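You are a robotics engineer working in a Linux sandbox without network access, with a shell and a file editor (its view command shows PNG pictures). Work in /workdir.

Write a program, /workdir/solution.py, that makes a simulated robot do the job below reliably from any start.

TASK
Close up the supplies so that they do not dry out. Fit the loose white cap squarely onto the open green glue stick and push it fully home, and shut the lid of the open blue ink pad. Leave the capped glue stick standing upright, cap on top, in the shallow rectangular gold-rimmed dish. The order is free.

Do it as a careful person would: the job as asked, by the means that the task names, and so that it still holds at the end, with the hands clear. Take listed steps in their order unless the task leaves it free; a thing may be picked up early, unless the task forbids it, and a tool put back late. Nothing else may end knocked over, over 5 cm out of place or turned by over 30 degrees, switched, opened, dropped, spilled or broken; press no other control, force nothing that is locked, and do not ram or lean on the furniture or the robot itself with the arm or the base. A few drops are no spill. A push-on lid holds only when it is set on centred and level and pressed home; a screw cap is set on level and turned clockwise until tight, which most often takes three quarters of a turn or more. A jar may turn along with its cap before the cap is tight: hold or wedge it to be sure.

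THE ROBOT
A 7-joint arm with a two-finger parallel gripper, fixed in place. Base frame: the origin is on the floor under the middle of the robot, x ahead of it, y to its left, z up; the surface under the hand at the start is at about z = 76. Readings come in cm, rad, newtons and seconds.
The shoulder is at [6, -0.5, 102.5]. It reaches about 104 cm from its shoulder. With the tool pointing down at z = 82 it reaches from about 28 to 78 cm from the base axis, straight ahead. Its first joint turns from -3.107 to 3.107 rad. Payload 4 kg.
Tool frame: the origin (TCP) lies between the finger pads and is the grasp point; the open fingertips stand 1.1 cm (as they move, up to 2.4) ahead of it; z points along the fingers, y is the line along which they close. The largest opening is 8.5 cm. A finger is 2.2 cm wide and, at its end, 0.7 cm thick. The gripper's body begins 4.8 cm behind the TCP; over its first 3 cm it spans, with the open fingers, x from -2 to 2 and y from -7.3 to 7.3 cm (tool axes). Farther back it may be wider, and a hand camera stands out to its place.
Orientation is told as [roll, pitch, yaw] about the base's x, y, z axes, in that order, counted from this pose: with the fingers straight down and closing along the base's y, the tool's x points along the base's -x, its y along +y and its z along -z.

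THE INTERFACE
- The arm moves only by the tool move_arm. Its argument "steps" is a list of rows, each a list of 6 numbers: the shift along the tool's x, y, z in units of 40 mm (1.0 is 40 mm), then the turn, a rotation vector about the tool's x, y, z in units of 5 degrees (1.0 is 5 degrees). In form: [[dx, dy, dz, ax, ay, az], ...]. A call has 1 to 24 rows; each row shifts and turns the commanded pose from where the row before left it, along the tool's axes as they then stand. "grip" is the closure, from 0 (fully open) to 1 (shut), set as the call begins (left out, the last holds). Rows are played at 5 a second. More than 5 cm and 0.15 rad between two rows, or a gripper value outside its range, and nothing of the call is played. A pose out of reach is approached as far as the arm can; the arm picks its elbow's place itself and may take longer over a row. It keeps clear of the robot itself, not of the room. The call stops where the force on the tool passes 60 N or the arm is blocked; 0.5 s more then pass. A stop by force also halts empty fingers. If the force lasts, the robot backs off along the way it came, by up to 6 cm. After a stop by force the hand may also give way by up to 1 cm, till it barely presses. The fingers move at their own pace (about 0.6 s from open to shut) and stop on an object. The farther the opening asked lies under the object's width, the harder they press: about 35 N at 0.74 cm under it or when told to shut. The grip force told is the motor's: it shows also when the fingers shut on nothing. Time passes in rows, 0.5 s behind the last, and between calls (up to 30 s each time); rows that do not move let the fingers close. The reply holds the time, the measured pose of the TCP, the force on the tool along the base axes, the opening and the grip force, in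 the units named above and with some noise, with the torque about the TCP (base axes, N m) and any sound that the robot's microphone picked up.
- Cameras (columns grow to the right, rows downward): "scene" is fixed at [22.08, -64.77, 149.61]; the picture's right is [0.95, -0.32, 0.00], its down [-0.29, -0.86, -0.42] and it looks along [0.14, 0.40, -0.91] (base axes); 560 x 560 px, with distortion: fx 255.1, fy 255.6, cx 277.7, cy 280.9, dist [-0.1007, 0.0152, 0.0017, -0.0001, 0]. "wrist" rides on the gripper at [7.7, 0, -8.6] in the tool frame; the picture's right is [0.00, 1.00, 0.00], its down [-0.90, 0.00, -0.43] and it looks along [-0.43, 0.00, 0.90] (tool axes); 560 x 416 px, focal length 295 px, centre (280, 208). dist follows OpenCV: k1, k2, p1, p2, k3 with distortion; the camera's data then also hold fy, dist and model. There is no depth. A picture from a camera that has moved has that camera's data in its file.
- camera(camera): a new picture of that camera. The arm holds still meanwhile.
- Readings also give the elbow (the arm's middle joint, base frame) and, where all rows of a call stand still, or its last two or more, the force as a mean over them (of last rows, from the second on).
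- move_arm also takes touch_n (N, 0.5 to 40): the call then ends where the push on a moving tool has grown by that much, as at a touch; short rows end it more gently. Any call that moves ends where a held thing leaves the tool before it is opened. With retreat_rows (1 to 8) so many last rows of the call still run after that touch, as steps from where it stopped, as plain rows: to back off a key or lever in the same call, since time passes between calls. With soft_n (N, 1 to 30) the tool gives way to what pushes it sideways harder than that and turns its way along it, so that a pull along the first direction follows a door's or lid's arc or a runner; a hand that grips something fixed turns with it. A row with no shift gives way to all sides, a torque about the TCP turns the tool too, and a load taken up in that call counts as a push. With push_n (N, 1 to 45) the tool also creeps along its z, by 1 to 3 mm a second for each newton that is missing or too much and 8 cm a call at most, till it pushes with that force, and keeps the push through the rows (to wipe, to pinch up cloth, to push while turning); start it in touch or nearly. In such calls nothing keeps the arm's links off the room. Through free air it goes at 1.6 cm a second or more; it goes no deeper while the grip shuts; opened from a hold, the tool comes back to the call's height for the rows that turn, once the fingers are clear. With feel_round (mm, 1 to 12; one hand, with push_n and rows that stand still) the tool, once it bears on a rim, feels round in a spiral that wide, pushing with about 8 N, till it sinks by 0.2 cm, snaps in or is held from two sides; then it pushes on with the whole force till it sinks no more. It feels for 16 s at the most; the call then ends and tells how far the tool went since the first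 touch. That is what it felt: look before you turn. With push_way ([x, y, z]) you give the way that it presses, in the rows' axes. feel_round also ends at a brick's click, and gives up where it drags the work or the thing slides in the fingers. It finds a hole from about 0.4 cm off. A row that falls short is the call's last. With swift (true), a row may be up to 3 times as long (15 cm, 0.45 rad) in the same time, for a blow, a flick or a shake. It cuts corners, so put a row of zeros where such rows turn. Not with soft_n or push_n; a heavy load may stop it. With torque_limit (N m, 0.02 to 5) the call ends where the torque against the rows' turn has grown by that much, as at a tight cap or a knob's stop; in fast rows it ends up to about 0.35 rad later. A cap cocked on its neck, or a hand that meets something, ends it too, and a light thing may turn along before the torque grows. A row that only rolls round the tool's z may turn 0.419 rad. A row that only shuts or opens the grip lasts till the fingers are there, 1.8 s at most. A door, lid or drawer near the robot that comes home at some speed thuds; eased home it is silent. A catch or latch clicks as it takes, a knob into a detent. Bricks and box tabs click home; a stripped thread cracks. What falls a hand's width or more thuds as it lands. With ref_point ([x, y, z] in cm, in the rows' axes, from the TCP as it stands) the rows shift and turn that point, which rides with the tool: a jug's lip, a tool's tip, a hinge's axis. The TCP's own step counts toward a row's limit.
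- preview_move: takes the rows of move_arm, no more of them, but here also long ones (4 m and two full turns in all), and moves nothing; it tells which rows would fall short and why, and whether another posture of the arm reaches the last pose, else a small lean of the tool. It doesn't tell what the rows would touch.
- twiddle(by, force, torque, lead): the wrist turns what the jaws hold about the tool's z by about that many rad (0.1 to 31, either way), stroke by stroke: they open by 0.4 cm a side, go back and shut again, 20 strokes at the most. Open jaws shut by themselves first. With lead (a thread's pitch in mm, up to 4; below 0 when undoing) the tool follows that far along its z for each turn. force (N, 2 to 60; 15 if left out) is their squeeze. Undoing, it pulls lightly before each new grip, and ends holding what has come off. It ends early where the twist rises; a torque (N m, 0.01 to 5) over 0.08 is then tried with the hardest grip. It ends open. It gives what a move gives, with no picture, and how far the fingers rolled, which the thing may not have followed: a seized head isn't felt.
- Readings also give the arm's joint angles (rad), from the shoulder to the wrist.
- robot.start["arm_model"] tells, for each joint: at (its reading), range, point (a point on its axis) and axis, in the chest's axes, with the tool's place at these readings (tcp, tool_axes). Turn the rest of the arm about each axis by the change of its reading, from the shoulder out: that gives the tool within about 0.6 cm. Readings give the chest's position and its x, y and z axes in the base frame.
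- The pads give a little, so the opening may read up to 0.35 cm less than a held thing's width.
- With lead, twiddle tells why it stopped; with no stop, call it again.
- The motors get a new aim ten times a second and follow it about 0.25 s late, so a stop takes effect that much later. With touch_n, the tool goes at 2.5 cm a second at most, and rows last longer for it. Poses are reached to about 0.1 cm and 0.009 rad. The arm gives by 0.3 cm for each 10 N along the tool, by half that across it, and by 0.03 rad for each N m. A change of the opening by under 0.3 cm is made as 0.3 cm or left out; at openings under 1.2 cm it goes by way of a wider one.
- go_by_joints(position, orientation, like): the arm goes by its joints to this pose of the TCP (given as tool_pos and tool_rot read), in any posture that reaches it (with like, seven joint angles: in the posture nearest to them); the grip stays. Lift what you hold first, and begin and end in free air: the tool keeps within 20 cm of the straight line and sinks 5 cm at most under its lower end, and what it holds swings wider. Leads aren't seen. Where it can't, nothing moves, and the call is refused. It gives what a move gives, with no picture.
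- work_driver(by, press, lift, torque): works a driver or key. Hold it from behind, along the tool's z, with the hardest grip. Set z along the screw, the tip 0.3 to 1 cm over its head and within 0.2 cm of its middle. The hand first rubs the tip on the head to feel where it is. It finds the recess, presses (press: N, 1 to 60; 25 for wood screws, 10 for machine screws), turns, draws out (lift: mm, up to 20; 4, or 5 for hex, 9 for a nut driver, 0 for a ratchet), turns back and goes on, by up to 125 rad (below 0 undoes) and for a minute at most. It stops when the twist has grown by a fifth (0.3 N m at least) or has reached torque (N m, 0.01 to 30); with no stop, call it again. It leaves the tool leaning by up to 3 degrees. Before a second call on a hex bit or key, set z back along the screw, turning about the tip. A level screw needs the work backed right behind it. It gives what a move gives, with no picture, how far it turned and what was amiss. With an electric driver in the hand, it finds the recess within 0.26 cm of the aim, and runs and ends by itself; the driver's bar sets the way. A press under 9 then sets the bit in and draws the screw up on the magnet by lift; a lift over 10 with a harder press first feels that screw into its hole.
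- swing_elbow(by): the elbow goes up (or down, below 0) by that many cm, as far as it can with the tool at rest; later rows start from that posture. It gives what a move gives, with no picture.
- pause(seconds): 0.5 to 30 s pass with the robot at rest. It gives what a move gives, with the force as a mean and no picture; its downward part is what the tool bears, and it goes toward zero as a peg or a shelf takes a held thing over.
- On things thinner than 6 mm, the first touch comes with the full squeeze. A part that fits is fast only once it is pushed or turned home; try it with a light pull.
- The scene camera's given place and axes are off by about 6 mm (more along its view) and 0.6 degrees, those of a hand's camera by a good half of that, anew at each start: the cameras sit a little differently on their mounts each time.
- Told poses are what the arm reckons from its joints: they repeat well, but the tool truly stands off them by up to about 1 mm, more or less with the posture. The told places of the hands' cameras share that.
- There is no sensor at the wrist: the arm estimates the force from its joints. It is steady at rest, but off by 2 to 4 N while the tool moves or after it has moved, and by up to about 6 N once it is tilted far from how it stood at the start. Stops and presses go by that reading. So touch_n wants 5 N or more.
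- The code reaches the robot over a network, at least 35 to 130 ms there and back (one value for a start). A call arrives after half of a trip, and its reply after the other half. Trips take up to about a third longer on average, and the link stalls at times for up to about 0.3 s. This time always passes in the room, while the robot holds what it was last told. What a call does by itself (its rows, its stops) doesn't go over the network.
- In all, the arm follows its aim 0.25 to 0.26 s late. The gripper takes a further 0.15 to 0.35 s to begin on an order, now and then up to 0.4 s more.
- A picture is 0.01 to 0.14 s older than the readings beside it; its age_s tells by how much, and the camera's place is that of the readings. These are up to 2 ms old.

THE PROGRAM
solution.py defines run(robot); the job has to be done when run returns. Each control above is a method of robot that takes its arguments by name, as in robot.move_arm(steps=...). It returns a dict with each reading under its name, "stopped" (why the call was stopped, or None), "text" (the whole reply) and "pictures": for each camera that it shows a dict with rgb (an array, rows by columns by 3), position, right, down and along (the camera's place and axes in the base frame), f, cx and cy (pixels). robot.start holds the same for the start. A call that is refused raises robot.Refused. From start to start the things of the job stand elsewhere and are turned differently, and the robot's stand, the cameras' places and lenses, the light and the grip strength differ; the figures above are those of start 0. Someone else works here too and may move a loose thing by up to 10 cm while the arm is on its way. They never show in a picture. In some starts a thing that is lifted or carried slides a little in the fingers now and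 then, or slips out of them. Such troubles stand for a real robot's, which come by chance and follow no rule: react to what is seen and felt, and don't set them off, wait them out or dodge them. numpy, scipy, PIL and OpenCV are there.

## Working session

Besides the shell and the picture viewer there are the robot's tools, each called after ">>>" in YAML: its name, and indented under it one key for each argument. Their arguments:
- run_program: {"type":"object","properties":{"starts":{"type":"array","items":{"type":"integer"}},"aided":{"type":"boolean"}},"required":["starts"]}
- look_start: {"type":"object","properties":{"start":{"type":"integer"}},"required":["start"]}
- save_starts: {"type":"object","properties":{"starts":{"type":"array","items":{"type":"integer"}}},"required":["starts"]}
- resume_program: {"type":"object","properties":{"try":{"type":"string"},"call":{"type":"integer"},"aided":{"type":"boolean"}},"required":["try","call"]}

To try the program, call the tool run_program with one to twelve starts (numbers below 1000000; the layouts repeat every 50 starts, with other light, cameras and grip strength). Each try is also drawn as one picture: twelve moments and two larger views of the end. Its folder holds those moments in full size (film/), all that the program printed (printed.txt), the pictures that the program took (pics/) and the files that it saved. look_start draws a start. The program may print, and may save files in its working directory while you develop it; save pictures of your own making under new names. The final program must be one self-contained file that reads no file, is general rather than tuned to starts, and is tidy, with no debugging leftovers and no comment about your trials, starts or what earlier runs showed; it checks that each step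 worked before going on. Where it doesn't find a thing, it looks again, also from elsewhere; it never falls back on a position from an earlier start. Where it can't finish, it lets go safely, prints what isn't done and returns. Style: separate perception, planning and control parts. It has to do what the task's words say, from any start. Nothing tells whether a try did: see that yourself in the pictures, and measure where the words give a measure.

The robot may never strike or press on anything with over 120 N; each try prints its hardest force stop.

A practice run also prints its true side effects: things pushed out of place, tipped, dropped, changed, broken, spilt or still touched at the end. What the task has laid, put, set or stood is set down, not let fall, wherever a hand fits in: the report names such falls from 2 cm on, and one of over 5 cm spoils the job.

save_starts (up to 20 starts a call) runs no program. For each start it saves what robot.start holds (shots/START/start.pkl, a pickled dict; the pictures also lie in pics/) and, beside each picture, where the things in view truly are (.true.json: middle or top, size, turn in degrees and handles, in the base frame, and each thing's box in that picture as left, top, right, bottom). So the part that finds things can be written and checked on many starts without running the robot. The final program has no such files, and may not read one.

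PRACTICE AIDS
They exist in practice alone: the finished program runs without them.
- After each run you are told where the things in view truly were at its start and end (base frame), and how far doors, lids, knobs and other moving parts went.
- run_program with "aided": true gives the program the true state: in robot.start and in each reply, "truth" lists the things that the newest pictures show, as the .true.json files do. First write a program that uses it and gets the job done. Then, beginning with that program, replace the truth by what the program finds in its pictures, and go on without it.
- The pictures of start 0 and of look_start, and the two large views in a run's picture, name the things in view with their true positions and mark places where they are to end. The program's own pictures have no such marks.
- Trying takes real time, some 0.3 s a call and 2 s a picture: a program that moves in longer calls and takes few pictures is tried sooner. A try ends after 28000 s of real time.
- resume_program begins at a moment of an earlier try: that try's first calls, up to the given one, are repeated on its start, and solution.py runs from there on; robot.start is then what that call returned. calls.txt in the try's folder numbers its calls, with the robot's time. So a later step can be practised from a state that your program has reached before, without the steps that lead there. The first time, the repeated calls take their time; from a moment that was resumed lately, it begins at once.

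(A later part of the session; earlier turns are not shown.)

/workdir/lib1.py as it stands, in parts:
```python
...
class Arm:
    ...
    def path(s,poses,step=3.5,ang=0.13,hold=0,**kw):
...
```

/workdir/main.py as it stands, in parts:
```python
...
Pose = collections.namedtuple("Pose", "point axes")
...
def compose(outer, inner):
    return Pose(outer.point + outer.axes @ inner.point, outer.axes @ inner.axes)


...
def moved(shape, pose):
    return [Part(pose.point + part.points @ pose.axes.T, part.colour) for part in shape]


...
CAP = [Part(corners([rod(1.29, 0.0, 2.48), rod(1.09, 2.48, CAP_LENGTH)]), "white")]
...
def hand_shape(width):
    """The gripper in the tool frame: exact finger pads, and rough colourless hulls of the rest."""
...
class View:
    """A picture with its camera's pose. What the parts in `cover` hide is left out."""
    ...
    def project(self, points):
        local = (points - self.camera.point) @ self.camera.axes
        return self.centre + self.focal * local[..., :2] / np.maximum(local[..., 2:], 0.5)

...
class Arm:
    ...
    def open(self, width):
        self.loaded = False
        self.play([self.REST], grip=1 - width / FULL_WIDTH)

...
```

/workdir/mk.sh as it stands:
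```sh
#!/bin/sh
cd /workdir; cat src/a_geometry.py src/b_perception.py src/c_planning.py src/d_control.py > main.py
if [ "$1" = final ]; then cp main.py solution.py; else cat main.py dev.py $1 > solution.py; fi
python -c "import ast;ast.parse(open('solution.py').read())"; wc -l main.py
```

```bash
cd /workdir; cat src/d_control.py
```

```text
# ------------------------------------------------------------------------------------------------
# Control
# ------------------------------------------------------------------------------------------------

HANGING = np.diag([-1.0, 1.0, -1.0])  # the tool's axes at zero roll, pitch and yaw
HARD_GRIP = 0.8
TOUCH = 6.0
GREATEST_PRESS = 20.0


class Setback(Exception):
    """A step did not go as planned, and the scene has to be looked at anew."""


def rows_between(start, end, step, swing):
    """Rows of move_arm that lead from one pose to another in even steps."""
    shift, rotation = end.point - start.point, rotation_between(start, end)
    count = int(max(np.linalg.norm(shift) / step, np.linalg.norm(rotation) / swing)) + 1
    rows = []
    for index in range(count):
        axes = start.axes @ turn(rotation * index / count)
        rows.append([*(axes.T @ shift / count / 4.0).tolist(), *(rotation / count / (5 * DEG)).tolist()])
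    return rows


class Arm:
    """Moves the tool to aims and keeps the newest readings."""
    REST = [0.0] * 6

    def __init__(self, robot):
        self.robot = robot
        self.reading = robot.start
        self.target = self.pose  # the commanded pose, from which rows count
        self.loaded = False
        self.heard = ""

    @property
    def pose(self):
        axes = Rotation.from_euler("xyz", self.reading["tool_rot"]).as_matrix() @ HANGING
        return Pose(np.array(self.reading["tool_pos"], float), axes)

    @property
    def aim(self):
        x, y, z = self.target.axes.T
        return Aim(self.target.point, angle_of(np.cross(y, UP)), np.arctan2(x[2], -z[2]))

    @property
    def width(self):
        return self.reading["width"]

    @property
    def load(self):
        """The upward force on the tool."""
        return self.reading.get("mean force", self.reading["wrist_force"])[2]

    @property
    def holds(self):
        return abs(self.width - HELD_WIDTH) < 0.5 and self.reading["finger_force"] > 3.0

    def play(self, rows, **options):
        """Play rows; whether they all ran."""
        for start in range(0, len(rows), 24):
            self.reading = self.robot.move_arm(steps=rows[start:start + 24], **options)
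            self.heard += str(self.reading.get("heard", ""))
            if self.reading["stopped"]:
                self.reading = self.robot.move_arm(steps=[self.REST] * 3)
                self.target = self.pose
                return False
        return True

    def rows(self, aims, step, swing):
        pairs = zip([self.target, *aims], aims)
        return [row for start, end in pairs for row in rows_between(start, end, step, swing)]

    def can_follow(self, aims):
        return "would fall short" not in self.robot.preview_move(steps=self.rows(aims, 200.0, 4.0))

    def push(self, aims, step=3.0, **options):
        """Follow aims that may lead into contact; whether the rows ran to their end."""
        rows = self.rows(aims, step, 0.12) + [self.REST] * 2
        self.target = aims[-1]
        finished = self.play(rows, **options)
        if self.loaded and not self.holds:
            raise Setback("what was held has slipped out")
        return finished

    def move(self, aims, step=3.0, **options):
        """Follow aims through free air."""
        for _ in range(2):
            if not self.push(aims, step, **options):
                raise Setback("the hand met something on its way")
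            error = max(np.linalg.norm(self.pose.point - self.target.point),
                        20 * np.linalg.norm(rotation_between(self.pose, self.target)))
            if error < 0.2:
                return
            self.target, aims = self.pose, aims[-1:]
            if error > 2.0:
                break
        if error > 0.6:
            raise Setback("the arm fell short of its aim")

    def unwind(self, aim):
        """Go to an aim high over the table, with the elbow up and the wrist untwisted."""
        self.reading = self.robot.go_by_joints(
            position=aim.point.tolist(),
            orientation=Rotation.from_matrix(aim.axes @ HANGING).as_euler("xyz").tolist(),
            like=[float(aim.heading), 0.0, 0.0, 2.0, 0.0, 0.7, 0.0])
        self.play([self.REST] * 2)
        self.target = self.pose

    def open(self, width):
        self.loaded = False
        self.play([self.REST], grip=1 - width / FULL_WIDTH)

    def grasp(self):
        self.play([self.REST], grip=HARD_GRIP)
        self.play([self.REST] * 2)
        self.loaded = self.holds
        if not self.loaded:
            raise Setback("the fingers closed on nothing")


class Job:
    """The steps of the task. Each looks before it acts and checks its result afterwards."""

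    def __init__(self, robot):
        self.robot = robot
        self.arm = Arm(robot)
        self.table = TableMap()
        self.wood = self.mount = None
        self.seen = {}  # the things by name, as last seen
        self.anchors = {}  # where they were first seen
        self.held = self.held_name = self.held_from = None
        self.cap_home = self.stick_stored = self.pad_shut = False

    # Looking

    def picture(self):
        return self.robot.camera(camera="wrist")["pictures"]["wrist"]

    def view_of(self, picture, tool):
        camera = compose(tool, self.mount)
        cover = moved(hand_shape(self.arm.width), tool)
        if self.held:
            self.held = fit_in_hand(View(picture, camera, self.wood), tool, self.held)
            cover += moved(self.held.parts, tool)
        view = View(picture, camera, self.wood, cover)
        self.table.update(view)
        return view

    def look(self):
        return self.view_of(self.picture(), self.arm.pose)

    def note(self, name, thing):
        self.seen[name] = thing
        self.anchors.setdefault(name, thing.middle)
        return thing

    def floor_at(self, point):
        inside = "dish" in self.seen and in_dish(point, self.seen["dish"])
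        return TABLE_Z + DISH_FLOOR * inside

    def spot(self, name, views, near=SHOULDER, radius=110.0):
        """The best sighting of a thing in these views, or None."""
        floor = self.floor_at(near) if name in ("stick", "cap") else TABLE_Z
        found = []
        for view, model in itertools.product(views, MODELS[name]):
            for thing in search(view, model, floor, near, radius):
                on_stick = name == "cap" and "stick" in self.seen and overlaps(view, thing, self.seen["stick"])
                if thing.quality > LEAST_QUALITY[name] and not on_stick:
                    found.append(thing)
        return best_of(found)

    def inspect(self, name, near):
        """Look round a point from up to two sides; the thing if it is there, and the last view."""
        for aim in lookouts(near, self.mount)[:2]:
            if self.arm.can_follow(self.way_to(aim)):
                self.travel(aim)
                view = self.look()
                thing = self.spot(name, [view], near, 17.0)
                if thing:
                    return self.note(name, thing), view
        return None, None

    def sweep(self, name):
        """Yield each likely sighting of a thing while the camera passes over the whole table."""
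        for aim in FAR_SURVEY + NEAR_SURVEY if name == "dish" else NEAR_SURVEY + FAR_SURVEY:
            self.travel(aim)
            thing = self.spot(name, [self.look()])
            if thing:
                yield thing

    def locate(self, name):
        """Get a close look at a thing: first where it was last seen, then wherever it shows."""
        last = [self.seen.pop(name)] if name in self.seen else []
        for guess in itertools.chain(last, self.sweep(name)):
            thing, view = self.inspect(name, guess.middle)
            if thing:
                return thing, view
        raise Setback(f"the {name} is nowhere to be seen")

    def recheck(self, name, leeway):
        """Measure a thing again from where the hand is; None if it is not where it was."""
        known = self.seen[name]
        thing = fit(self.look(), model_of(name, known), known.pose, leeway)
        there = thing.quality > 0.8 * LEAST_QUALITY[name] and apart(thing.middle, known.middle) < leeway
        return self.note(name, thing) if there else None

    def survey(self):
        """Calibrate the wrist camera and get a first look at the things."""
        start = self.robot.start["pictures"]["wrist"]
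        told = compose(inverse(self.arm.pose), Pose(np.array(start["position"]), np.column_stack(
            [start["right"], start["down"], start["along"]])))
        ring = FIRST_SURVEY if bearing(self.arm.pose.point) > FIRST_SURVEY[1].heading else FIRST_SURVEY[::-1]
        self.arm.unwind(ring[0])
        shots = []
        for aim in ring:
            self.travel(aim, FULL_WIDTH)
            shots.append((self.picture(), self.arm.pose))
        pictures = [picture for picture, _ in shots]
        self.wood = wood_colour(pictures)
        self.mount = find_mount(pictures, told, self.wood, self.arm.width)
        if self.mount is None:
            raise Setback("the fingers don't show clearly enough to calibrate the camera")
        views = [self.view_of(*shot) for shot in shots]
        for name in MODELS:
            thing = self.spot(name, views) or next(self.sweep(name), None)
            if thing:
                self.note(name, thing)

    # Moving and handling

    def obstacles(self, *but):
        return solid_points([thing for name, thing in self.seen.items() if name not in but])

    def way_to(self, goal):
        start = self.arm.aim
        if apart(start.point, goal.point) < 1.5 and np.linalg.norm(rotation_between(start, goal)) < 0.2:
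            return [goal]
        hang = 2.7
        if self.held:
            hang = max(hang, *(-(corners(self.held.parts) @ aim.axes[2]).min() for aim in (start, goal)))
        nothing_tall = self.held_name == "stick" and self.pad_shut
        return route(start, goal, hang + (ABOVE_CLUTTER if nothing_tall else ABOVE_TALL_THINGS))

    def travel(self, goal, width=None):
        options = {} if width is None else {"grip": 1 - width / FULL_WIDTH}
        self.arm.move(self.way_to(goal), 2.5 if self.held else 3.5, **options)

    def first_feasible(self, choices, aims_of, purpose):
        """The first of the planned choices whose aims the arm confirms that it can follow."""
        for choice in choices[:10]:
            first, *rest = aims_of(choice)
            if self.arm.can_follow(self.way_to(first) + rest):
                return choice
        raise Setback(f"there is no clear way to {purpose}")

    def choose_grasp(self, grasps, name):
        return self.first_feasible(grasps, lambda grasp: [grasp.backed(8.0), grasp], f"take the {name}")

    def choose_place(self, places):
        def aims_of(place):
            aim = placing(self.held, place)
            return [aim.raised(2.5), aim]
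        return self.first_feasible(places, aims_of, f"put the {self.held_name} in its place")

    def pick(self, name, grasp):
        """Close in on a thing in stages, measuring it at each, and take it."""
        thing = self.seen[name]
        self.travel(grasp.backed(8.0), GRASP_WIDTH)
        for gap, leeway in ((4.0, 1.5), (0.0, 0.6)):
            before, thing = thing, self.recheck(name, leeway)
            if not thing:
                raise Setback(f"the {name} is no longer where it was")
            point = compose(thing.pose, compose(inverse(before.pose), grasp)).point
            veer = angle_of(thing.pose.axes[:, 1]) - angle_of(before.pose.axes[:, 1])
            grasp = Aim(point, grasp.heading + wrap(veer), grasp.tilt)
            self.arm.move([grasp.backed(gap)], 1.0, touch_n=TOUCH + 2)
        tool = self.arm.pose
        self.arm.grasp()
        self.held, self.held_name = held_by(tool, thing), name
        self.held_from = Place(thing.middle * FLAT + self.floor_at(thing.middle) * UP,
                               grasp.heading, lean_of(grasp, thing))

    def held_in_room(self):
        return self.held._replace(pose=compose(self.arm.pose, self.held.pose))

    def lower_onto(self, place):
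        """Lower the held thing till it touches; whether it now rests squarely at the place."""
        for _ in range(3):
            before = self.held.pose
            self.travel(placing(self.held, place).raised(2.2))
            self.look()
            if self.held.pose is before:
                break
        aim = placing(self.held, place)
        touched = not self.arm.push([aim.raised(-1.2)], 0.25, touch_n=TOUCH)
        self.look()
        thing = self.held_in_room()
        height = corners(thing.parts)[:, 2].min() - place.point[2]
        askew = abs(wrap(placing(self.held, place).tilt - self.arm.aim.tilt))
        return touched and height < 0.45 and askew < 4 * DEG

    def let_go(self):
        self.seen[self.held_name] = self.held_in_room()
        self.held = self.held_name = None
        self.arm.open(GRASP_WIDTH + 0.5)
        self.arm.move([self.arm.aim.backed(6.0)], 1.5)

    def set_down(self, places):
        """Set the held thing down at the first of these places that takes it."""
        for place in places:
            if self.lower_onto(place):
                return self.let_go()
            self.arm.move([self.arm.aim.raised(2.2)], 1.0)
        raise Setback(f"the {self.held_name} finds no firm footing")

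    def handy_places(self, lean):
        return handy_places(self.held, lean, self.arm.pose.point, self.table,
                            list(self.anchors.values()), self.obstacles(self.held_name))

    def free_hand(self):
        """After a setback: put back what is still held, and draw the hand away."""
        if self.held and self.arm.holds:
            self.arm.move([self.arm.aim.raised(2.2)], 1.0)
            self.set_down([self.held_from, self.held_from, *self.handy_places(self.held_from.lean)[:2]])
            return
        if self.held:
            fallen = self.held_in_room()
            drop = (fallen.middle[2] - TABLE_Z - 1.5) * UP
            self.seen[self.held_name] = fallen._replace(pose=Pose(fallen.pose.point - drop, fallen.pose.axes))
            self.held = self.held_name = None
        self.arm.loaded = False
        if self.arm.pose.point[2] < ABOVE_TALL_THINGS + 2.7:
            if self.arm.width > 1.0:
                self.arm.open(max(GRASP_WIDTH, min(self.arm.width, FULL_WIDTH)))
            self.arm.push([self.arm.aim.backed(4.0)], 1.5)

    # The steps of the task

    def shut_lid(self):
        pad, _ = self.locate("pad")
        stroke = self.first_feasible(lid_strokes(pad, self.obstacles("pad")), lambda aims: aims[::3], "shut the lid")
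        self.travel(stroke[0], 0.0)
        if not self.recheck("pad", 0.8):
            raise Setback("the pad is no longer where it was")
        self.arm.move(stroke[1:2], 1.0, touch_n=TOUCH + 2)
        self.arm.push(stroke[2:], 1.0, touch_n=2 * TOUCH)
        self.arm.push([self.arm.aim.raised(-1.5)], 0.3, touch_n=TOUCH + 1)
        self.arm.move([self.arm.aim.raised(3.0)], 1.5)
        self.check_lid()

    def check_lid(self):
        self.pad_shut = False
        for aim in lookouts(self.seen["pad"].middle, self.mount)[:2]:
            self.travel(aim, FULL_WIDTH)
            pad = shut_pad(self.look(), self.seen["pad"])
            if pad:
                self.note("pad", pad)
                self.pad_shut = True
                return
        raise Setback("the lid is not seen to be shut")

    def hover_over_stick(self):
        """Bring the held cap above the stick, wherever that now stands; its seat there."""
        for _ in range(3):
            stick = self.seen["stick"]
            if not stick.upright:
                break
            seat = self.choose_place(seats(self.held, stick, self.obstacles("stick", "cap")))
            self.travel(placing(self.held, seat).raised(4.0).shifted(-1.2 * direction(seat.heading)))
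            stick = self.recheck("stick", 1.5)
            if stick:
                return seat._replace(point=stick.pose.point + CAP_SEAT * UP)
            self.locate("stick")
        raise Setback("the stick does not stand ready for its cap")

    def centre_cap(self, seat):
        """Line the cap up just over the glue, by one picture of both; the aim that seats it."""
        gap = GLUE_TOP - CAP_SEAT + 0.7
        correction = np.zeros(3)
        for _ in range(4):
            before = self.held.pose
            aim = placing(self.held, seat).shifted(correction)
            self.arm.move([aim.raised(gap)], 1.0)
            stick = refine(self.look(), OPEN_STICK, self.seen["stick"].pose, [0.3, 0.3, 0, 0, 0, 0])
            if stick.quality < 0.45:
                return None
            if self.held.pose is before:
                offset = (stick.pose.point - self.held_in_room().pose.point) * FLAT
                correction += offset
                if np.linalg.norm(offset) < 0.1:
                    return aim.shifted(offset)
        return None

    def press_home(self, aim):
        """Push the held cap down to its seat till it snaps; whether it then lifts the stick."""
        if self.arm.push([aim.raised(0.7)], 0.35, touch_n=TOUCH):
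            unloaded, self.arm.heard = self.arm.load, ""
            for depth in np.arange(0.2, 1.7, 0.2):
                self.arm.push([aim.raised(-depth)], 0.35)
                if "snap" in self.arm.heard or self.arm.load - unloaded > GREATEST_PRESS:
                    break
        self.arm.move([aim.raised(2.0)], 0.7)
        view = self.look()
        return stick_hangs_from(view, self.held_in_room().pose)

    def finish_capping(self, seat):
        """Note that the held cap is home, and put the stick that hangs from it back."""
        self.cap_home = True
        self.seen.pop("cap", None)
        foot = compose(self.held.pose, Pose(-CAP_SEAT * UP, np.eye(3)))
        self.held, self.held_name = Thing(CAPPED_STICK, foot, 1.0), "stick"
        self.held_from = seat._replace(point=seat.point - CAP_SEAT * UP)
        self.set_down([self.held_from] * 2)

    def fit_cap(self):
        """Take the standing cap and press it onto the stick."""
        grasps = cap_grasps(self.seen["cap"], self.seen["stick"], self.table, self.obstacles("cap"))
        self.pick("cap", self.choose_grasp(grasps, "cap"))
        taken = self.held
        for _ in range(3):
            seat = self.hover_over_stick()
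            if np.linalg.norm(self.held.middle - taken.middle) > 0.7:
                raise Setback("the cap has slid too far in the fingers to be pressed")
            aim = self.centre_cap(seat)
            if aim and self.press_home(aim):
                return self.finish_capping(seat)
        raise Setback("the cap does not go home")

    def take_by_cap(self):
        grasps = top_grasps(self.seen["stick"], self.table, self.obstacles("stick", "cap"))
        self.pick("stick", self.choose_grasp(grasps, "stick"))

    def press_loose_cap(self):
        """Press home a cap that sits on the stick but was not felt to be fast."""
        self.take_by_cap()
        seat = self.held_from._replace(point=self.held_from.point + CAP_SEAT * UP)
        self.held = Thing(CAP, compose(self.held.pose, Pose(CAP_SEAT * UP, np.eye(3))), 1.0)
        self.held_name, self.held_from = "cap", seat
        if not self.press_home(self.arm.aim):
            raise Setback("the cap does not go home")
        self.finish_capping(seat)

    def stand_up(self, name):
        choices = righting_grasps(self.seen[name], self.table, self.obstacles(name))
        grasp, lean = self.first_feasible(
            choices, lambda choice: [choice[0].backed(8.0), choice[0]], f"take the fallen {name}")
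        self.pick(name, grasp)
        self.set_down([self.choose_place(self.handy_places(lean))] * 2)

    def carry_to_dish(self):
        if "dish" not in self.seen:
            self.locate("dish")
        grasps = body_grasps(self.seen["stick"], self.seen["dish"], self.table, self.obstacles("stick"))
        if not grasps:
            self.take_by_cap()
            return self.set_down([self.choose_place(self.handy_places(0.0))] * 2)
        self.pick("stick", self.choose_grasp(grasps, "stick"))
        for _ in range(3):
            dish, view = self.locate("dish")
            places = dish_places(self.held, places_in_dish(view, dish), self.obstacles("stick", "dish"))
            place = self.choose_place(places)
            self.travel(placing(self.held, place).raised(2.2))
            rim = refine(self.look(), DISH, dish.pose, [0.3, 0.3, 0.0, 0.0, 0.0, 0.02])
            if rim.quality > 0.4:
                others = [other for other in places if apart(other.point, place.point) > 1.0]
                return self.set_down([place, place, *others[:1]])
        raise Setback("the dish does not stay in its place")

    def next_stick_step(self):
        """Look at the stick and take the one step that its state calls for."""
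        stick, _ = self.locate("stick")
        capped = stick.shape is CAPPED_STICK
        self.cap_home = self.cap_home and capped
        if not stick.upright:
            self.stand_up("stick")
        elif not capped:
            cap, _ = self.locate("cap")
            if cap.upright:
                self.fit_cap()
            else:
                self.stand_up("cap")
        elif not self.cap_home:
            self.press_loose_cap()
        elif self.floor_at(stick.middle) > TABLE_Z and in_dish(stick.middle, self.locate("dish")[0]):
            self.stick_stored = True
        else:
            self.carry_to_dish()

    def repeat(self, step, done, setbacks):
        """Repeat a step till its end is reached or it has met too many setbacks."""
        for _ in range(4 * setbacks):
            if done() or setbacks == 0:
                return
            try:
                if self.held:
                    self.free_hand()
                step()
            except (Setback, self.robot.Refused) as setback:
                print(f"Setback: {setback}.")
                setbacks -= 1
                self.tidy_up()

    def tidy_up(self):
        try:
            self.free_hand()
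        except (Setback, self.robot.Refused) as setback:
            print(f"Setback: {setback}.")

    def do(self):
        self.repeat(self.survey, lambda: self.mount is not None, 3)
        if self.mount is not None:
            self.repeat(self.shut_lid, lambda: self.pad_shut, 2)
            self.repeat(self.next_stick_step, lambda: self.stick_stored, 8)
            self.repeat(self.shut_lid, lambda: self.pad_shut, 3)


def run(robot):
    job = Job(robot)
    job.do()
    goals = {"the ink pad is not shut": job.pad_shut, "the cap is not home": job.cap_home,
             "the glue stick does not stand in the dish": job.stick_stored}
    undone = [goal for goal, reached in goals.items() if not reached]
    print("Not done: " + "; ".join(undone) + "." if undone else "Done.")
```

```bash
cd /workdir; sed -i 's/angle_of(np.cross(y, UP)), np.arctan2/angle_of(np.cross(UP, y)), np.arctan2/' src/d_control.py; ./mk.sh
```

```text
1322 main.py
```

>>> run_program:
  starts: [3]
  aided: true

```text
start 3: the program ran to its end; ended at 546 s after 312 calls; force stops 0; side effects: none; picture: runs/013_start3/film.png
truly, at the start (base frame, cm): glue stick middle [45.1, -16.5, 80.1], turned -149.0 degrees; blue ink pad lid middle [64.6, -41.5, 80.5], turned to 110.1 degrees (shut 0.0, open 150.0); gold-rimmed dish middle [35.2, -85.9, 77.1], turned 135.0 degrees; glue stick cap middle [55.9, -30.4, 77.3], turned 135.0 degrees
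truly, at the end (base frame, cm): glue stick middle [45.6, -16.7, 80.1], turned -148.0 degrees; blue ink pad lid middle [68.8, -37.4, 77.6], turned to -0.0 degrees (shut 0.0, open 150.0); gold-rimmed dish middle [35.2, -85.9, 77.1], turned 135.0 degrees; blue ink pad middle [68.7, -37.5, 76.7], turned 135.0 degrees; red marker middle [48.8, -44.4, 76.8], turned 121.0 degrees; red marker cap middle [44.2, -47.0, 76.8], turned 121.0 degrees; brown chipboard tag middle [33.9, -42.4, 76.1], turned 142.0 degrees; gold button middle [52.7, -57.7, 77.4], turned -38.0 degrees; glue stick cap middle [27.2, -28.2, 77.3], turned -127.0 degrees; gold button middle [51.1, -57.6, 76.8], turned -157.0 degrees; clear charm box middle [50.0, -59.1, 77.6], turned 123.0 degrees; white chipboard tag middle [26.9, -35.4, 76.1], turned 126.0 degrees; gold button middle [50.0, -59.4, 76.8], turned -123.0 degrees; gold button middle [51.1, -59.9, 77.1], turned -55.0 degrees; gold button middle [46.8, -59.0, 76.8], turned -106.0 degrees; trimmer rail middle [54.1, -67.2, 77.8], turned to -0.0 degrees (shut 0.0, open 100.0)
truly, parts that move: blue ink pad lid turns from 0 (shut) to 150 (open) degrees: 110.1 at the start, -0 to 110.1 on the way, -0 at the end; red ink pad lid turns from 0 (shut) to 150 (open) degrees: -0 at the start, -0 to -0 on the way, -0 at the end; trimmer rail turns from 0 (shut) to 100 (open) degrees: -0 at the start, -0 to -0 on the way, -0 at the end
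Setback: the cap has slid too far in the fingers to be pressed.
Setback: the cap finds no firm footing.
Setback: what was held has slipped out.
Setback: the cap finds no firm footing.
Setback: the cap finds no firm footing.
Setback: what was held has slipped out.
Setback: the cap has slid too far in the fingers to be pressed.
Setback: the cap finds no firm footing.
Setback: what was held has slipped out.
Setback: the cap has slid too far in the fingers to be pressed.
Setback: the cap finds no firm footing.
Setback: the cap finds no firm footing.
Setback: what was held has slipped out.
Not done: the cap is not home; the glue stick does not stand in the dish.
t=546 calls=312 pics=95 cpu=139
```

```bash
cd /workdir; head -90 runs/013_start3/log.txt | cut -c1-230
```

```text
> survey
    #1 go_b n=0  [33.0, -32.13, 106.05] F [1.5, -0.9, 0.4] w 8.53 0.0 q [-0.8, -0.1, 0.1, 2.0, 0.0, 0.7, -0.0] t 8.9  
    #2 move n=2  [33.01, -32.13, 106.04] F [1.5, -1.0, 0.3] w 8.53 0.0 q [-0.8, -0.1, 0.1, 2.0, 0.0, 0.7, -0.0] t 9.8  
    #3 move n=3 {'grip': 0.0} [33.01, -32.26, 105.93] F [1.7, -0.8, 0.2] w 8.53 0.0 q [-0.8, -0.1, 0.1, 2.0, 0.0, 0.7, 0.0] t 11.0  
    #5 move n=14 {'grip': 0.0} [47.2, -7.27, 105.99] F [1.4, -1.3, -1.6] w 8.53 0.0 q [-0.4, -0.1, -0.2, 2.0, -0.0, 0.7, 0.1] t 14.4  
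    #7 move n=13 {'grip': 0.0} [42.16, 20.99, 105.96] F [2.4, -1.4, 1.2] w 8.53 0.1 q [-0.1, -0.1, -0.5, 2.0, -0.1, 0.7, 0.1] t 17.7  
    #8 move n=3 {'grip': 0.0} [42.37, 20.98, 105.95] F [1.6, -1.1, 0.6] w 8.53 0.0 q [-0.1, -0.1, -0.5, 2.0, -0.1, 0.7, 0.1] t 18.9  
  shot 0 
  shot 1 
  shot 2 
  note stick open q0.50 mid [ 45.13 -16.46  80.15] ax [0. 0. 1.] TRUE [45.1, -16.5, 80.1] tilt 0
  note cap cap q0.65 mid [ 55.88 -30.24  77.35] ax [0. 0. 1.] TRUE [55.9, -30.4, 77.3] tilt 0
  note pad openpad q0.69 mid [ 67.3  -38.62  80.02] ax [0. 0. 1.] 
    #10 move n=24  [39.94, -33.94, 107.91] F [3.2, 0.6, 0.6] w 8.53 0.0 q [-0.7, -0.1, 0.1, 2.3, -0.0, -0.0, 0.0] t 36.4  
  shot 3 
  note dish dish q0.68 mid [ 35.27 -85.86  77.95] ax [0. 0. 1.] TRUE [35.2, -85.9, 77.1] tilt 0
> shut_lid
> locate pad
    #13 move n=10  [52.43, -29.34, 96.17] F [0.6, 0.0, 2.1] w 8.53 0.1 q [-0.6, 0.3, -0.0, 2.1, -0.0, -0.1, 0.0] t 40.5  
  shot 4 
  note pad openpad q0.64 mid [ 67.34 -38.63  80.02] ax [0. 0. 1.] TRUE [68.6, -37.5, 76.7] tilt 0
    #16 move n=10 {'grip': 1.0} [60.27, -43.95, 88.89] F [2.1, -1.2, 0.6] w 0.0 22.3 q [-1.3, 1.0, -0.9, 1.3, 0.5, 0.6, 0.5] t 45.4  
> recheck pad
  shot 5 
  note pad openpad q0.50 mid [ 67.38 -38.56  80.02] ax [0. 0. 1.] TRUE [68.6, -37.5, 76.7] tilt 0
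    #18 move n=9 {'touch_n': 8.0} [60.27, -43.93, 82.88] F [2.1, -1.2, 0.7] w 0.0 21.0 q [-1.3, 1.1, -0.8, 1.4, 0.5, 0.5, 0.6] t 49.0  
    #19 move n=24 {'touch_n': 12.0} [69.73, -36.59, 80.91] F [0.2, -1.1, -0.1] w 0.0 21.2 q [-1.0, 1.1, -0.7, 1.3, 0.5, 0.4, 0.4] t 55.4  
    #20 move n=3 {'touch_n': 12.0} [69.84, -36.5, 80.42] F [-0.4, -0.7, 0.3] w 0.0 21.7 q [-1.0, 1.1, -0.7, 1.3, 0.5, 0.4, 0.4] t 56.5  thud
    #21 move n=8 {'touch_n': 7.0} [69.87, -36.55, 80.39] F [0.6, -1.0, 1.2] w 0.0 31.0 q [-1.0, 1.1, -0.7, 1.3, 0.5, 0.4, 0.4] t 58.0 stopped in row 4: the force on the tool changed by as much as was asked; the commanded pose now 
    #22 move n=3  [69.84, -36.43, 80.39] F [1.2, -0.5, 1.3] w 0.0 31.0 q [-1.0, 1.1, -0.7, 1.3, 0.5, 0.4, 0.4] t 59.1  
    #23 move n=5  [69.8, -36.55, 83.36] F [1.9, -1.4, -0.6] w 0.0 21.4 q [-1.0, 1.1, -0.7, 1.3, 0.5, 0.5, 0.4] t 60.7  
> check_lid
    #24 move n=11 {'grip': 0.0} [52.42, -29.49, 96.31] F [3.6, -0.8, 0.3] w 8.47 0.0 q [-0.6, 0.3, 0.0, 2.1, 0.2, -0.1, -0.1] t 63.5  
  shot 6 
  note pad shutpad q0.83 mid [ 68.7  -37.4   77.82] ax [0. 0. 1.] TRUE [68.7, -37.5, 76.7] tilt 0
> locate stick
    #27 move n=13  [48.03, -17.97, 103.83] F [1.1, -1.1, -1.6] w 8.47 0.0 q [-0.5, 0.5, -0.2, 1.2, 0.1, 1.6, -0.1] t 67.3  
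  shot 7 
  note stick open q0.59 mid [ 45.1  -16.44  80.15] ax [0. 0. 1.] TRUE [45.1, -16.5, 80.1] tilt 0
> locate cap
    #30 move n=16  [42.68, -36.3, 96.4] F [0.3, -1.1, 0.3] w 8.47 0.1 q [-1.5, 0.6, -0.6, 1.6, -0.3, 1.0, 1.6] t 72.0  
  shot 8 
  note cap cap q0.58 mid [ 55.96 -30.22  77.35] ax [0. 0. 1.] TRUE [55.9, -30.4, 77.3] tilt 0
> fit_cap
> pick cap
    #33 move n=16 {'grip': 0.4} [55.85, -30.31, 86.95] F [-0.2, -1.7, 0.8] w 5.07 0.1 q [-0.5, 0.8, 0.1, 1.2, -0.0, 1.1, 0.0] t 77.8  
> recheck cap
  shot 9 
  note cap cap q0.86 mid [ 55.89 -30.32  77.35] ax [0. 0. 1.] TRUE [55.9, -30.4, 77.3] tilt 0
    #35 move n=7 {'touch_n': 8.0} [55.84, -30.39, 82.93] F [1.7, -0.8, 0.2] w 5.07 0.0 q [-0.5, 0.8, 0.1, 1.3, -0.0, 1.0, 0.0] t 80.5  
> recheck cap
  shot 10 
  note cap cap q0.88 mid [ 55.89 -30.32  77.35] ax [0. 0. 1.] TRUE [55.9, -30.4, 77.3] tilt 0
    #37 move n=7 {'touch_n': 8.0} [55.85, -30.42, 78.93] F [0.7, -2.1, -0.1] w 5.07 0.1 q [-0.5, 0.9, 0.1, 1.3, -0.0, 0.9, 0.0] t 83.2  
    #38 move n=1 {'grip': 0.8} [55.85, -30.42, 78.94] F [0.7, -2.1, -0.1] w 2.65 34.5 q [-0.5, 0.9, 0.1, 1.3, -0.0, 0.9, 0.0] t 84.4  
    #39 move n=2  [55.85, -30.42, 78.94] F [0.7, -2.1, -0.1] w 2.65 34.3 q [-0.5, 0.9, 0.1, 1.3, -0.0, 0.9, 0.0] t 85.4  
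> hover_over_stick
    #41 move n=16  [43.93, -16.08, 89.51] F [1.8, -1.1, -0.1] w 2.55 40.0 q [-0.4, 0.4, 0.0, 1.9, -0.0, 0.9, 0.0] t 89.8  
> recheck stick
  shot 11 held cap q0.55 mid [ 43.91 -16.07  87.93] ax [-0. -0.  1.] TRUE [43.9, -16.1, 87.9] tilt 1
  note stick open q0.43 mid [ 45.25 -16.51  80.15] ax [0. 0. 1.] TRUE [45.1, -16.5, 80.1] tilt 0
> centre_cap
    #43 move n=5  [45.19, -16.66, 87.93] F [0.0, -0.8, -0.3] w 2.55 40.1 q [-0.4, 0.5, 0.0, 1.8, -0.0, 0.8, 0.0] t 92.7  
  shot 12 held cap q0.47 mid [ 45.17 -16.66  86.35] ax [-0.  0.  1.] TRUE [45.1, -16.7, 86.4] tilt 1
    #45 move n=3  [45.05, -16.44, 87.91] F [0.3, -1.1, 0.1] w 2.55 39.6 q [-0.4, 0.5, 0.0, 1.8, -0.0, 0.8, 0.0] t 95.1  
  shot 13 held cap q0.58 mid [ 45.97 -16.83  87.53] ax [ 0.32 -0.13  0.94] SLID TRUE [45.0, -16.5, 86.3] tilt 1
    #47 move n=5  [44.08, -16.05, 86.3] F [0.6, -1.1, 0.8] w 2.55 39.5 q [-0.4, 0.3, 0.0, 2.3, -0.0, 0.2, 0.0] t 98.0  
  shot 14 held cap q0.71 mid [ 45.07 -16.46  86.29] ax [-0.  0.  1.] TRUE [44.6, -16.3, 84.8] tilt 20
> press_home
    #49 move n=7 {'touch_n': 6.0} [44.12, -16.05, 86.06] F [0.1, -1.4, 1.4] w 2.55 40.3 q [-0.4, 0.3, 0.0, 2.3, -0.0, 0.2, 0.0] t 100.4 stopped in row 4: the force on the tool changed by as much as was asked; the commanded pose no
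    #50 move n=3  [44.09, -16.03, 86.08] F [-0.1, -1.5, 1.1] w 2.55 39.8 q [-0.4, 0.3, 0.0, 2.3, -0.0, 0.2, 0.0] t 101.6  
    #51 move n=3  [44.07, -15.92, 86.04] F [0.7, -1.0, 1.8] w 2.55 39.9 q [-0.4, 0.3, 0.0, 2.3, -0.0, 0.2, 0.0] t 102.7  
  shot 15 held cap q0.67 mid [ 45.06 -16.33  86.03] ax [0. 0. 1.] TRUE [44.6, -16.2, 84.6] tilt 20
< press_home False
> hover_over_stick
    #54 move n=3  [43.12, -15.64, 87.98] F [0.7, -1.0, -0.7] w 2.55 40.0 q [-0.4, 0.3, -0.0, 2.3, -0.0, 0.2, 0.0] t 105.1  
> recheck stick
  shot 16 held cap q0.70 mid [ 44.1  -16.06  87.98] ax [-0.01 -0.    1.  ] TRUE [43.6, -15.9, 86.5] tilt 20
  note stick open q0.41 mid [ 45.61 -16.63  80.15] ax [0. 0. 1.] TRUE [45.6, -16.7, 80.1] tilt 0
< fit_cap raised Setback('the cap has slid too far in the fingers to be pressed')
> free_hand
    #56 move n=5  [43.11, -15.63, 90.19] F [0.4, -1.8, 0.5] w 2.55 39.6 q [-0.4, 0.2, 0.0, 2.2, -0.0, 0.3, 0.0] t 108.0  
> lower_onto
    #57 move n=15  [54.94, -29.73, 79.5] F [-0.9, -0.8, 0.7] w 2.55 39.6 q [-0.5, 0.7, 0.0, 1.8, -0.1, 0.3, 0.1] t 111.8  
  shot 17 held cap q0.66 mid [ 55.8  -30.24  79.74] ax [ 0.03 -0.02  1.  ] SLID TRUE [55.3, -30.0, 78.3] tilt 20
    #59 move n=3  [54.95, -29.84, 79.25] F [1.5, -0.7, -0.9] w 2.55 39.7 q [-0.5, 0.7, 0.0, 1.8, -0.1, 0.2, 0.1] t 114.8  
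  shot 18 held cap q0.65 mid [ 55.79 -30.35  79.53] ax [-0.  0.  1.] TRUE [55.3, -30.2, 78.1] tilt 23
    #61 move n=16 {'touch_n': 6.0} [55.06, -29.83, 78.98] F [0.5, -1.6, -0.9] w 2.55 39.6 q [-0.5, 0.7, 0.0, 1.8, -0.1, 0.2, 0.1] t 117.9 stopped in row 4: the force on the tool changed by as much as was asked; the commanded pose 
    #62 move n=3  [55.07, -29.82, 78.98] F [0.6, -1.6, -1.1] w 2.55 39.6 q [-0.5, 0.7, 0.0, 1.8, -0.1, 0.2, 0.1] t 119.0  
  shot 19 held cap q0.65 mid [ 55.92 -30.33  79.26] ax [-0. -0.  1.] TRUE [55.5, -30.1, 77.8] tilt 23
```

View /workdir/runs/013_start3/film.png

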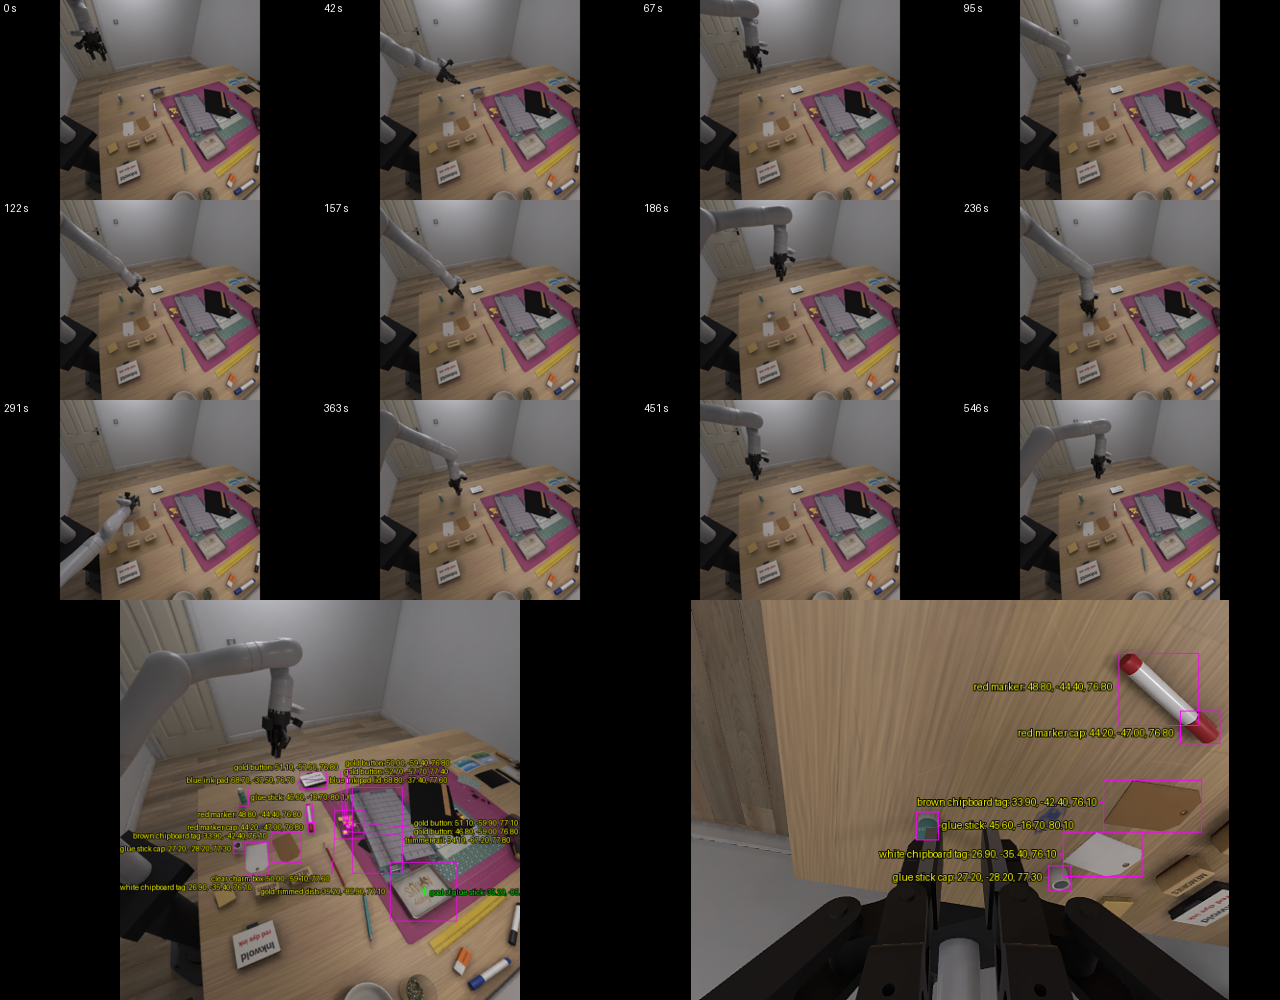

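```bash
cd /workdir; cat > sv.py <<'EOF'
import sys, pickle, glob, numpy as np, cv2
sys.path.insert(0,'/workdir')
from main import *
def load(run):
    d = glob.glob('/workdir/runs/%s*'%run)[0]
    return pickle.load(open(d+'/shots.pkl','rb'))
def cam(s): return compose(Pose(*s['tool']), Pose(*s['mount']))
def view(s, cover=()): return View(s['picture'], cam(s), s['wood'], cover)
def draw(img, v, parts, org, sc, col):
    for p in parts:
        px = (v.project(p.points)+0.5-org)*sc
        h = cv2.convexHull(np.float32(px))
        cv2.polylines(img, [np.int32(h*16)], True, col, 1, cv2.LINE_AA, 4)
def crop(s, centre, half=70, sc=3, things=()):
    v = view(s); c = np.int32(v.project(np.array(centre))); org = c-half
    im = cv2.warpAffine(s['picture']['rgb'], np.float32([[1,0,-org[0]],[0,1,-org[1]]]), (2*half,2*half))
    im = cv2.resize(im, None, fx=sc, fy=sc, interpolation=cv2.INTER_CUBIC)
    for parts, col in things: draw(im, v, parts, org, sc, col)
    return im
def sheet(ims, cols, out):
    h = max(i.shape[0] for i in ims); w = max(i.shape[1] for i in ims)
    S = np.zeros((h*((len(ims)+cols-1)//cols), w*cols, 3), np.uint8)
    for k,i in enumerate(ims): S[k//cols*h:k//cols*h+i.shape[0], k%cols*w:k%cols*w+i.shape[1]] = i
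    cv2.imwrite('/workdir/v/'+out, S[...,::-1])
EOF
cat > x.py <<'EOF'
from sv import *
S = load('013')
ims=[]
for k in (11,12,13):
    s=S[k]; tool=Pose(*s['tool']); held=compose(tool,Pose(*s['held'][1]))
    ims.append(crop(s, held.point, 70, 3))
for k in (11,12,13):
    s=S[k]; tool=Pose(*s['tool']); held=compose(tool,Pose(*s['held'][1]))
    ims.append(crop(s, held.point, 70, 3, [(moved(CAP,held),(255,0,0)), (moved(hand_shape(s['width']),tool)[:1],(0,0,255))]))
sheet(ims,3,'a.png')
EOF
OMP_NUM_THREADS=1 python x.py
```

```text
(no output)
```

View /workdir/v/a.png

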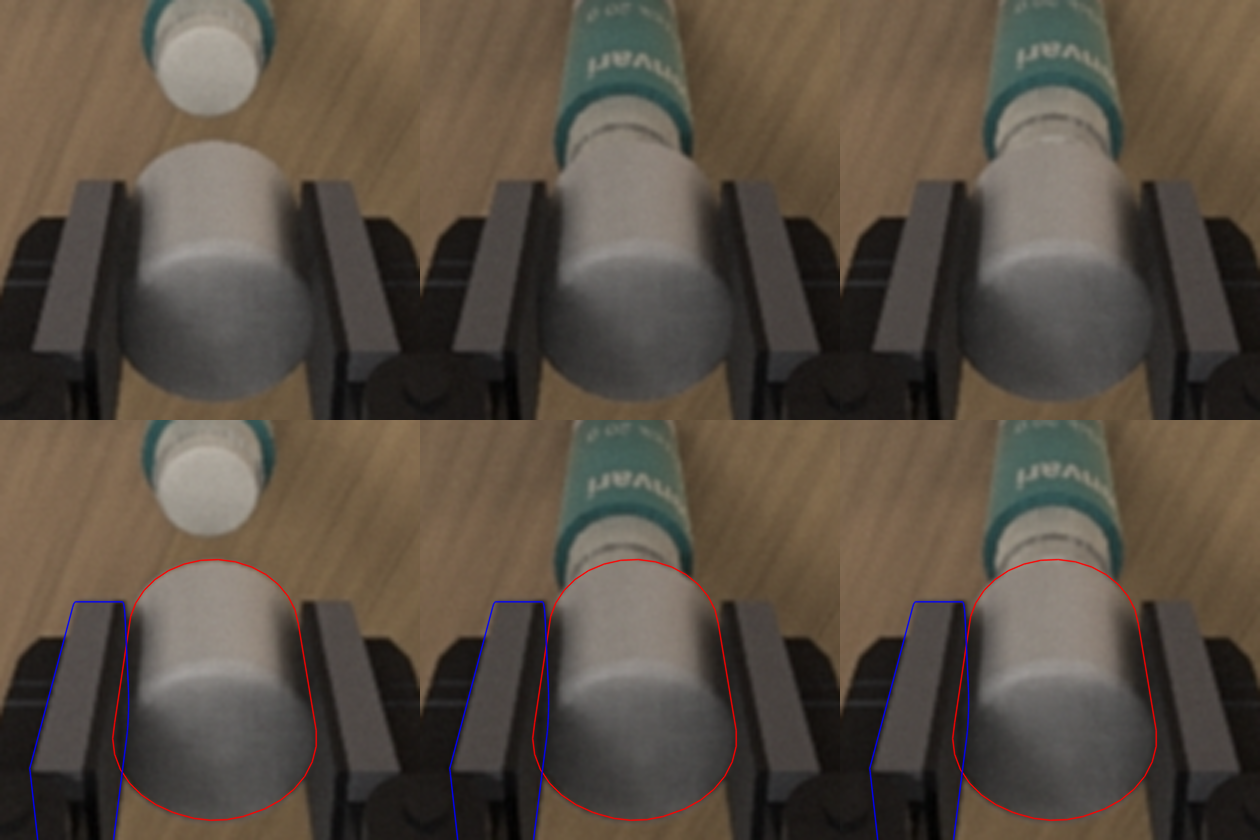

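```bash
cd /workdir; cat ds.py; grep -l "in_hand" t*.py; cat t6.py | head -60; ls runs
```

```text
import pickle,glob,numpy as np,cv2
RUNS=sorted(glob.glob('runs/009_*')+glob.glob('runs/010_*')+glob.glob('runs/011_*'))
RUNS=[r for r in RUNS if glob.glob(r+'/log.pkl')]
def load(r): return pickle.load(open(r+'/log.pkl','rb'))
def get(L,tag,k=0):
    e=[x for x in L if x[0]==tag]; return e[k] if len(e)>k else None
t6.py
from t5 import *
np.set_printoptions(suppress=True,precision=2)
def in_hand(view,shape,held):
    tool=view.tool; pose=compose(tool,held); pivot=tool.point+0.6*tool.axes[:,2]
    fits=[]
    for drop in (0,0.5,1.0,1.5,2.0):
        for lean in (0,-0.12,0.12):
            sw=turn(lean*tool.axes[:,1]); g=Pose(pivot+sw@(pose.point-pivot)-drop*UP,sw@pose.axes)
            fr=np.column_stack([np.cross(tool.axes[:,1],UP),tool.axes[:,1],UP])
            fits.append(refine(view,shape,g,[.6,.05,.6,0,.1,0],fr,(8,4,2,2)))
    return max(fits,key=lambda f:f[1]),fits[0]
ims=[]
for r,(W,m) in CAL.items():
    L=load(r); a=get(L,'stick at')
    if a is None: continue
    g=np.array(a[3]['glue stick']['centre']); g[2]=76; held=compose(inverse(tool_of(a[2])),standing(g)); line=r[9:].ljust(8)
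    for tag,k in (('stick up',0),('carry',0),('above dish',0)):
        e=get(L,tag,k); v=view_of(e,W,m,False); (p,s),(p0,s0)=in_hand(v,CAPPED_STICK,held)
        t=e[3]['glue stick']; c=p.point+4.15*p.axes[:,2]; nom=compose(v.tool,held).point+4.15*UP
        line+=' | s%.2f/%.2f tilt %4.1f/%2.0f dz%5.2f err%s'%(s,s0,np.degrees(np.arccos(p.axes[2,2])),t['tilt'],t['centre'][2]-nom[2],(c-t['centre']).round(1))
        if tag=='above dish' and (t['tilt']>2 or len(ims)<2): ims.append(crop(v,e[1]['rgb'],moved(CAPPED_STICK,p),p.point+[0,0,7],3,80))
    print(line)
cv2.imwrite('v/a.png',mont(ims,3))
004_start0
005_start0
006_start0
007_start0
008_start0
009_start1
009_start2
009_start3
009_start4
010_start1
010_start11
010_start2
010_start29
010_start4
010_start5
011_start15
011_start21
011_start25
011_start40
011_start41
011_start6
011_start7
011_start79
011_start8
011_start9
012_start3
013_start3
```

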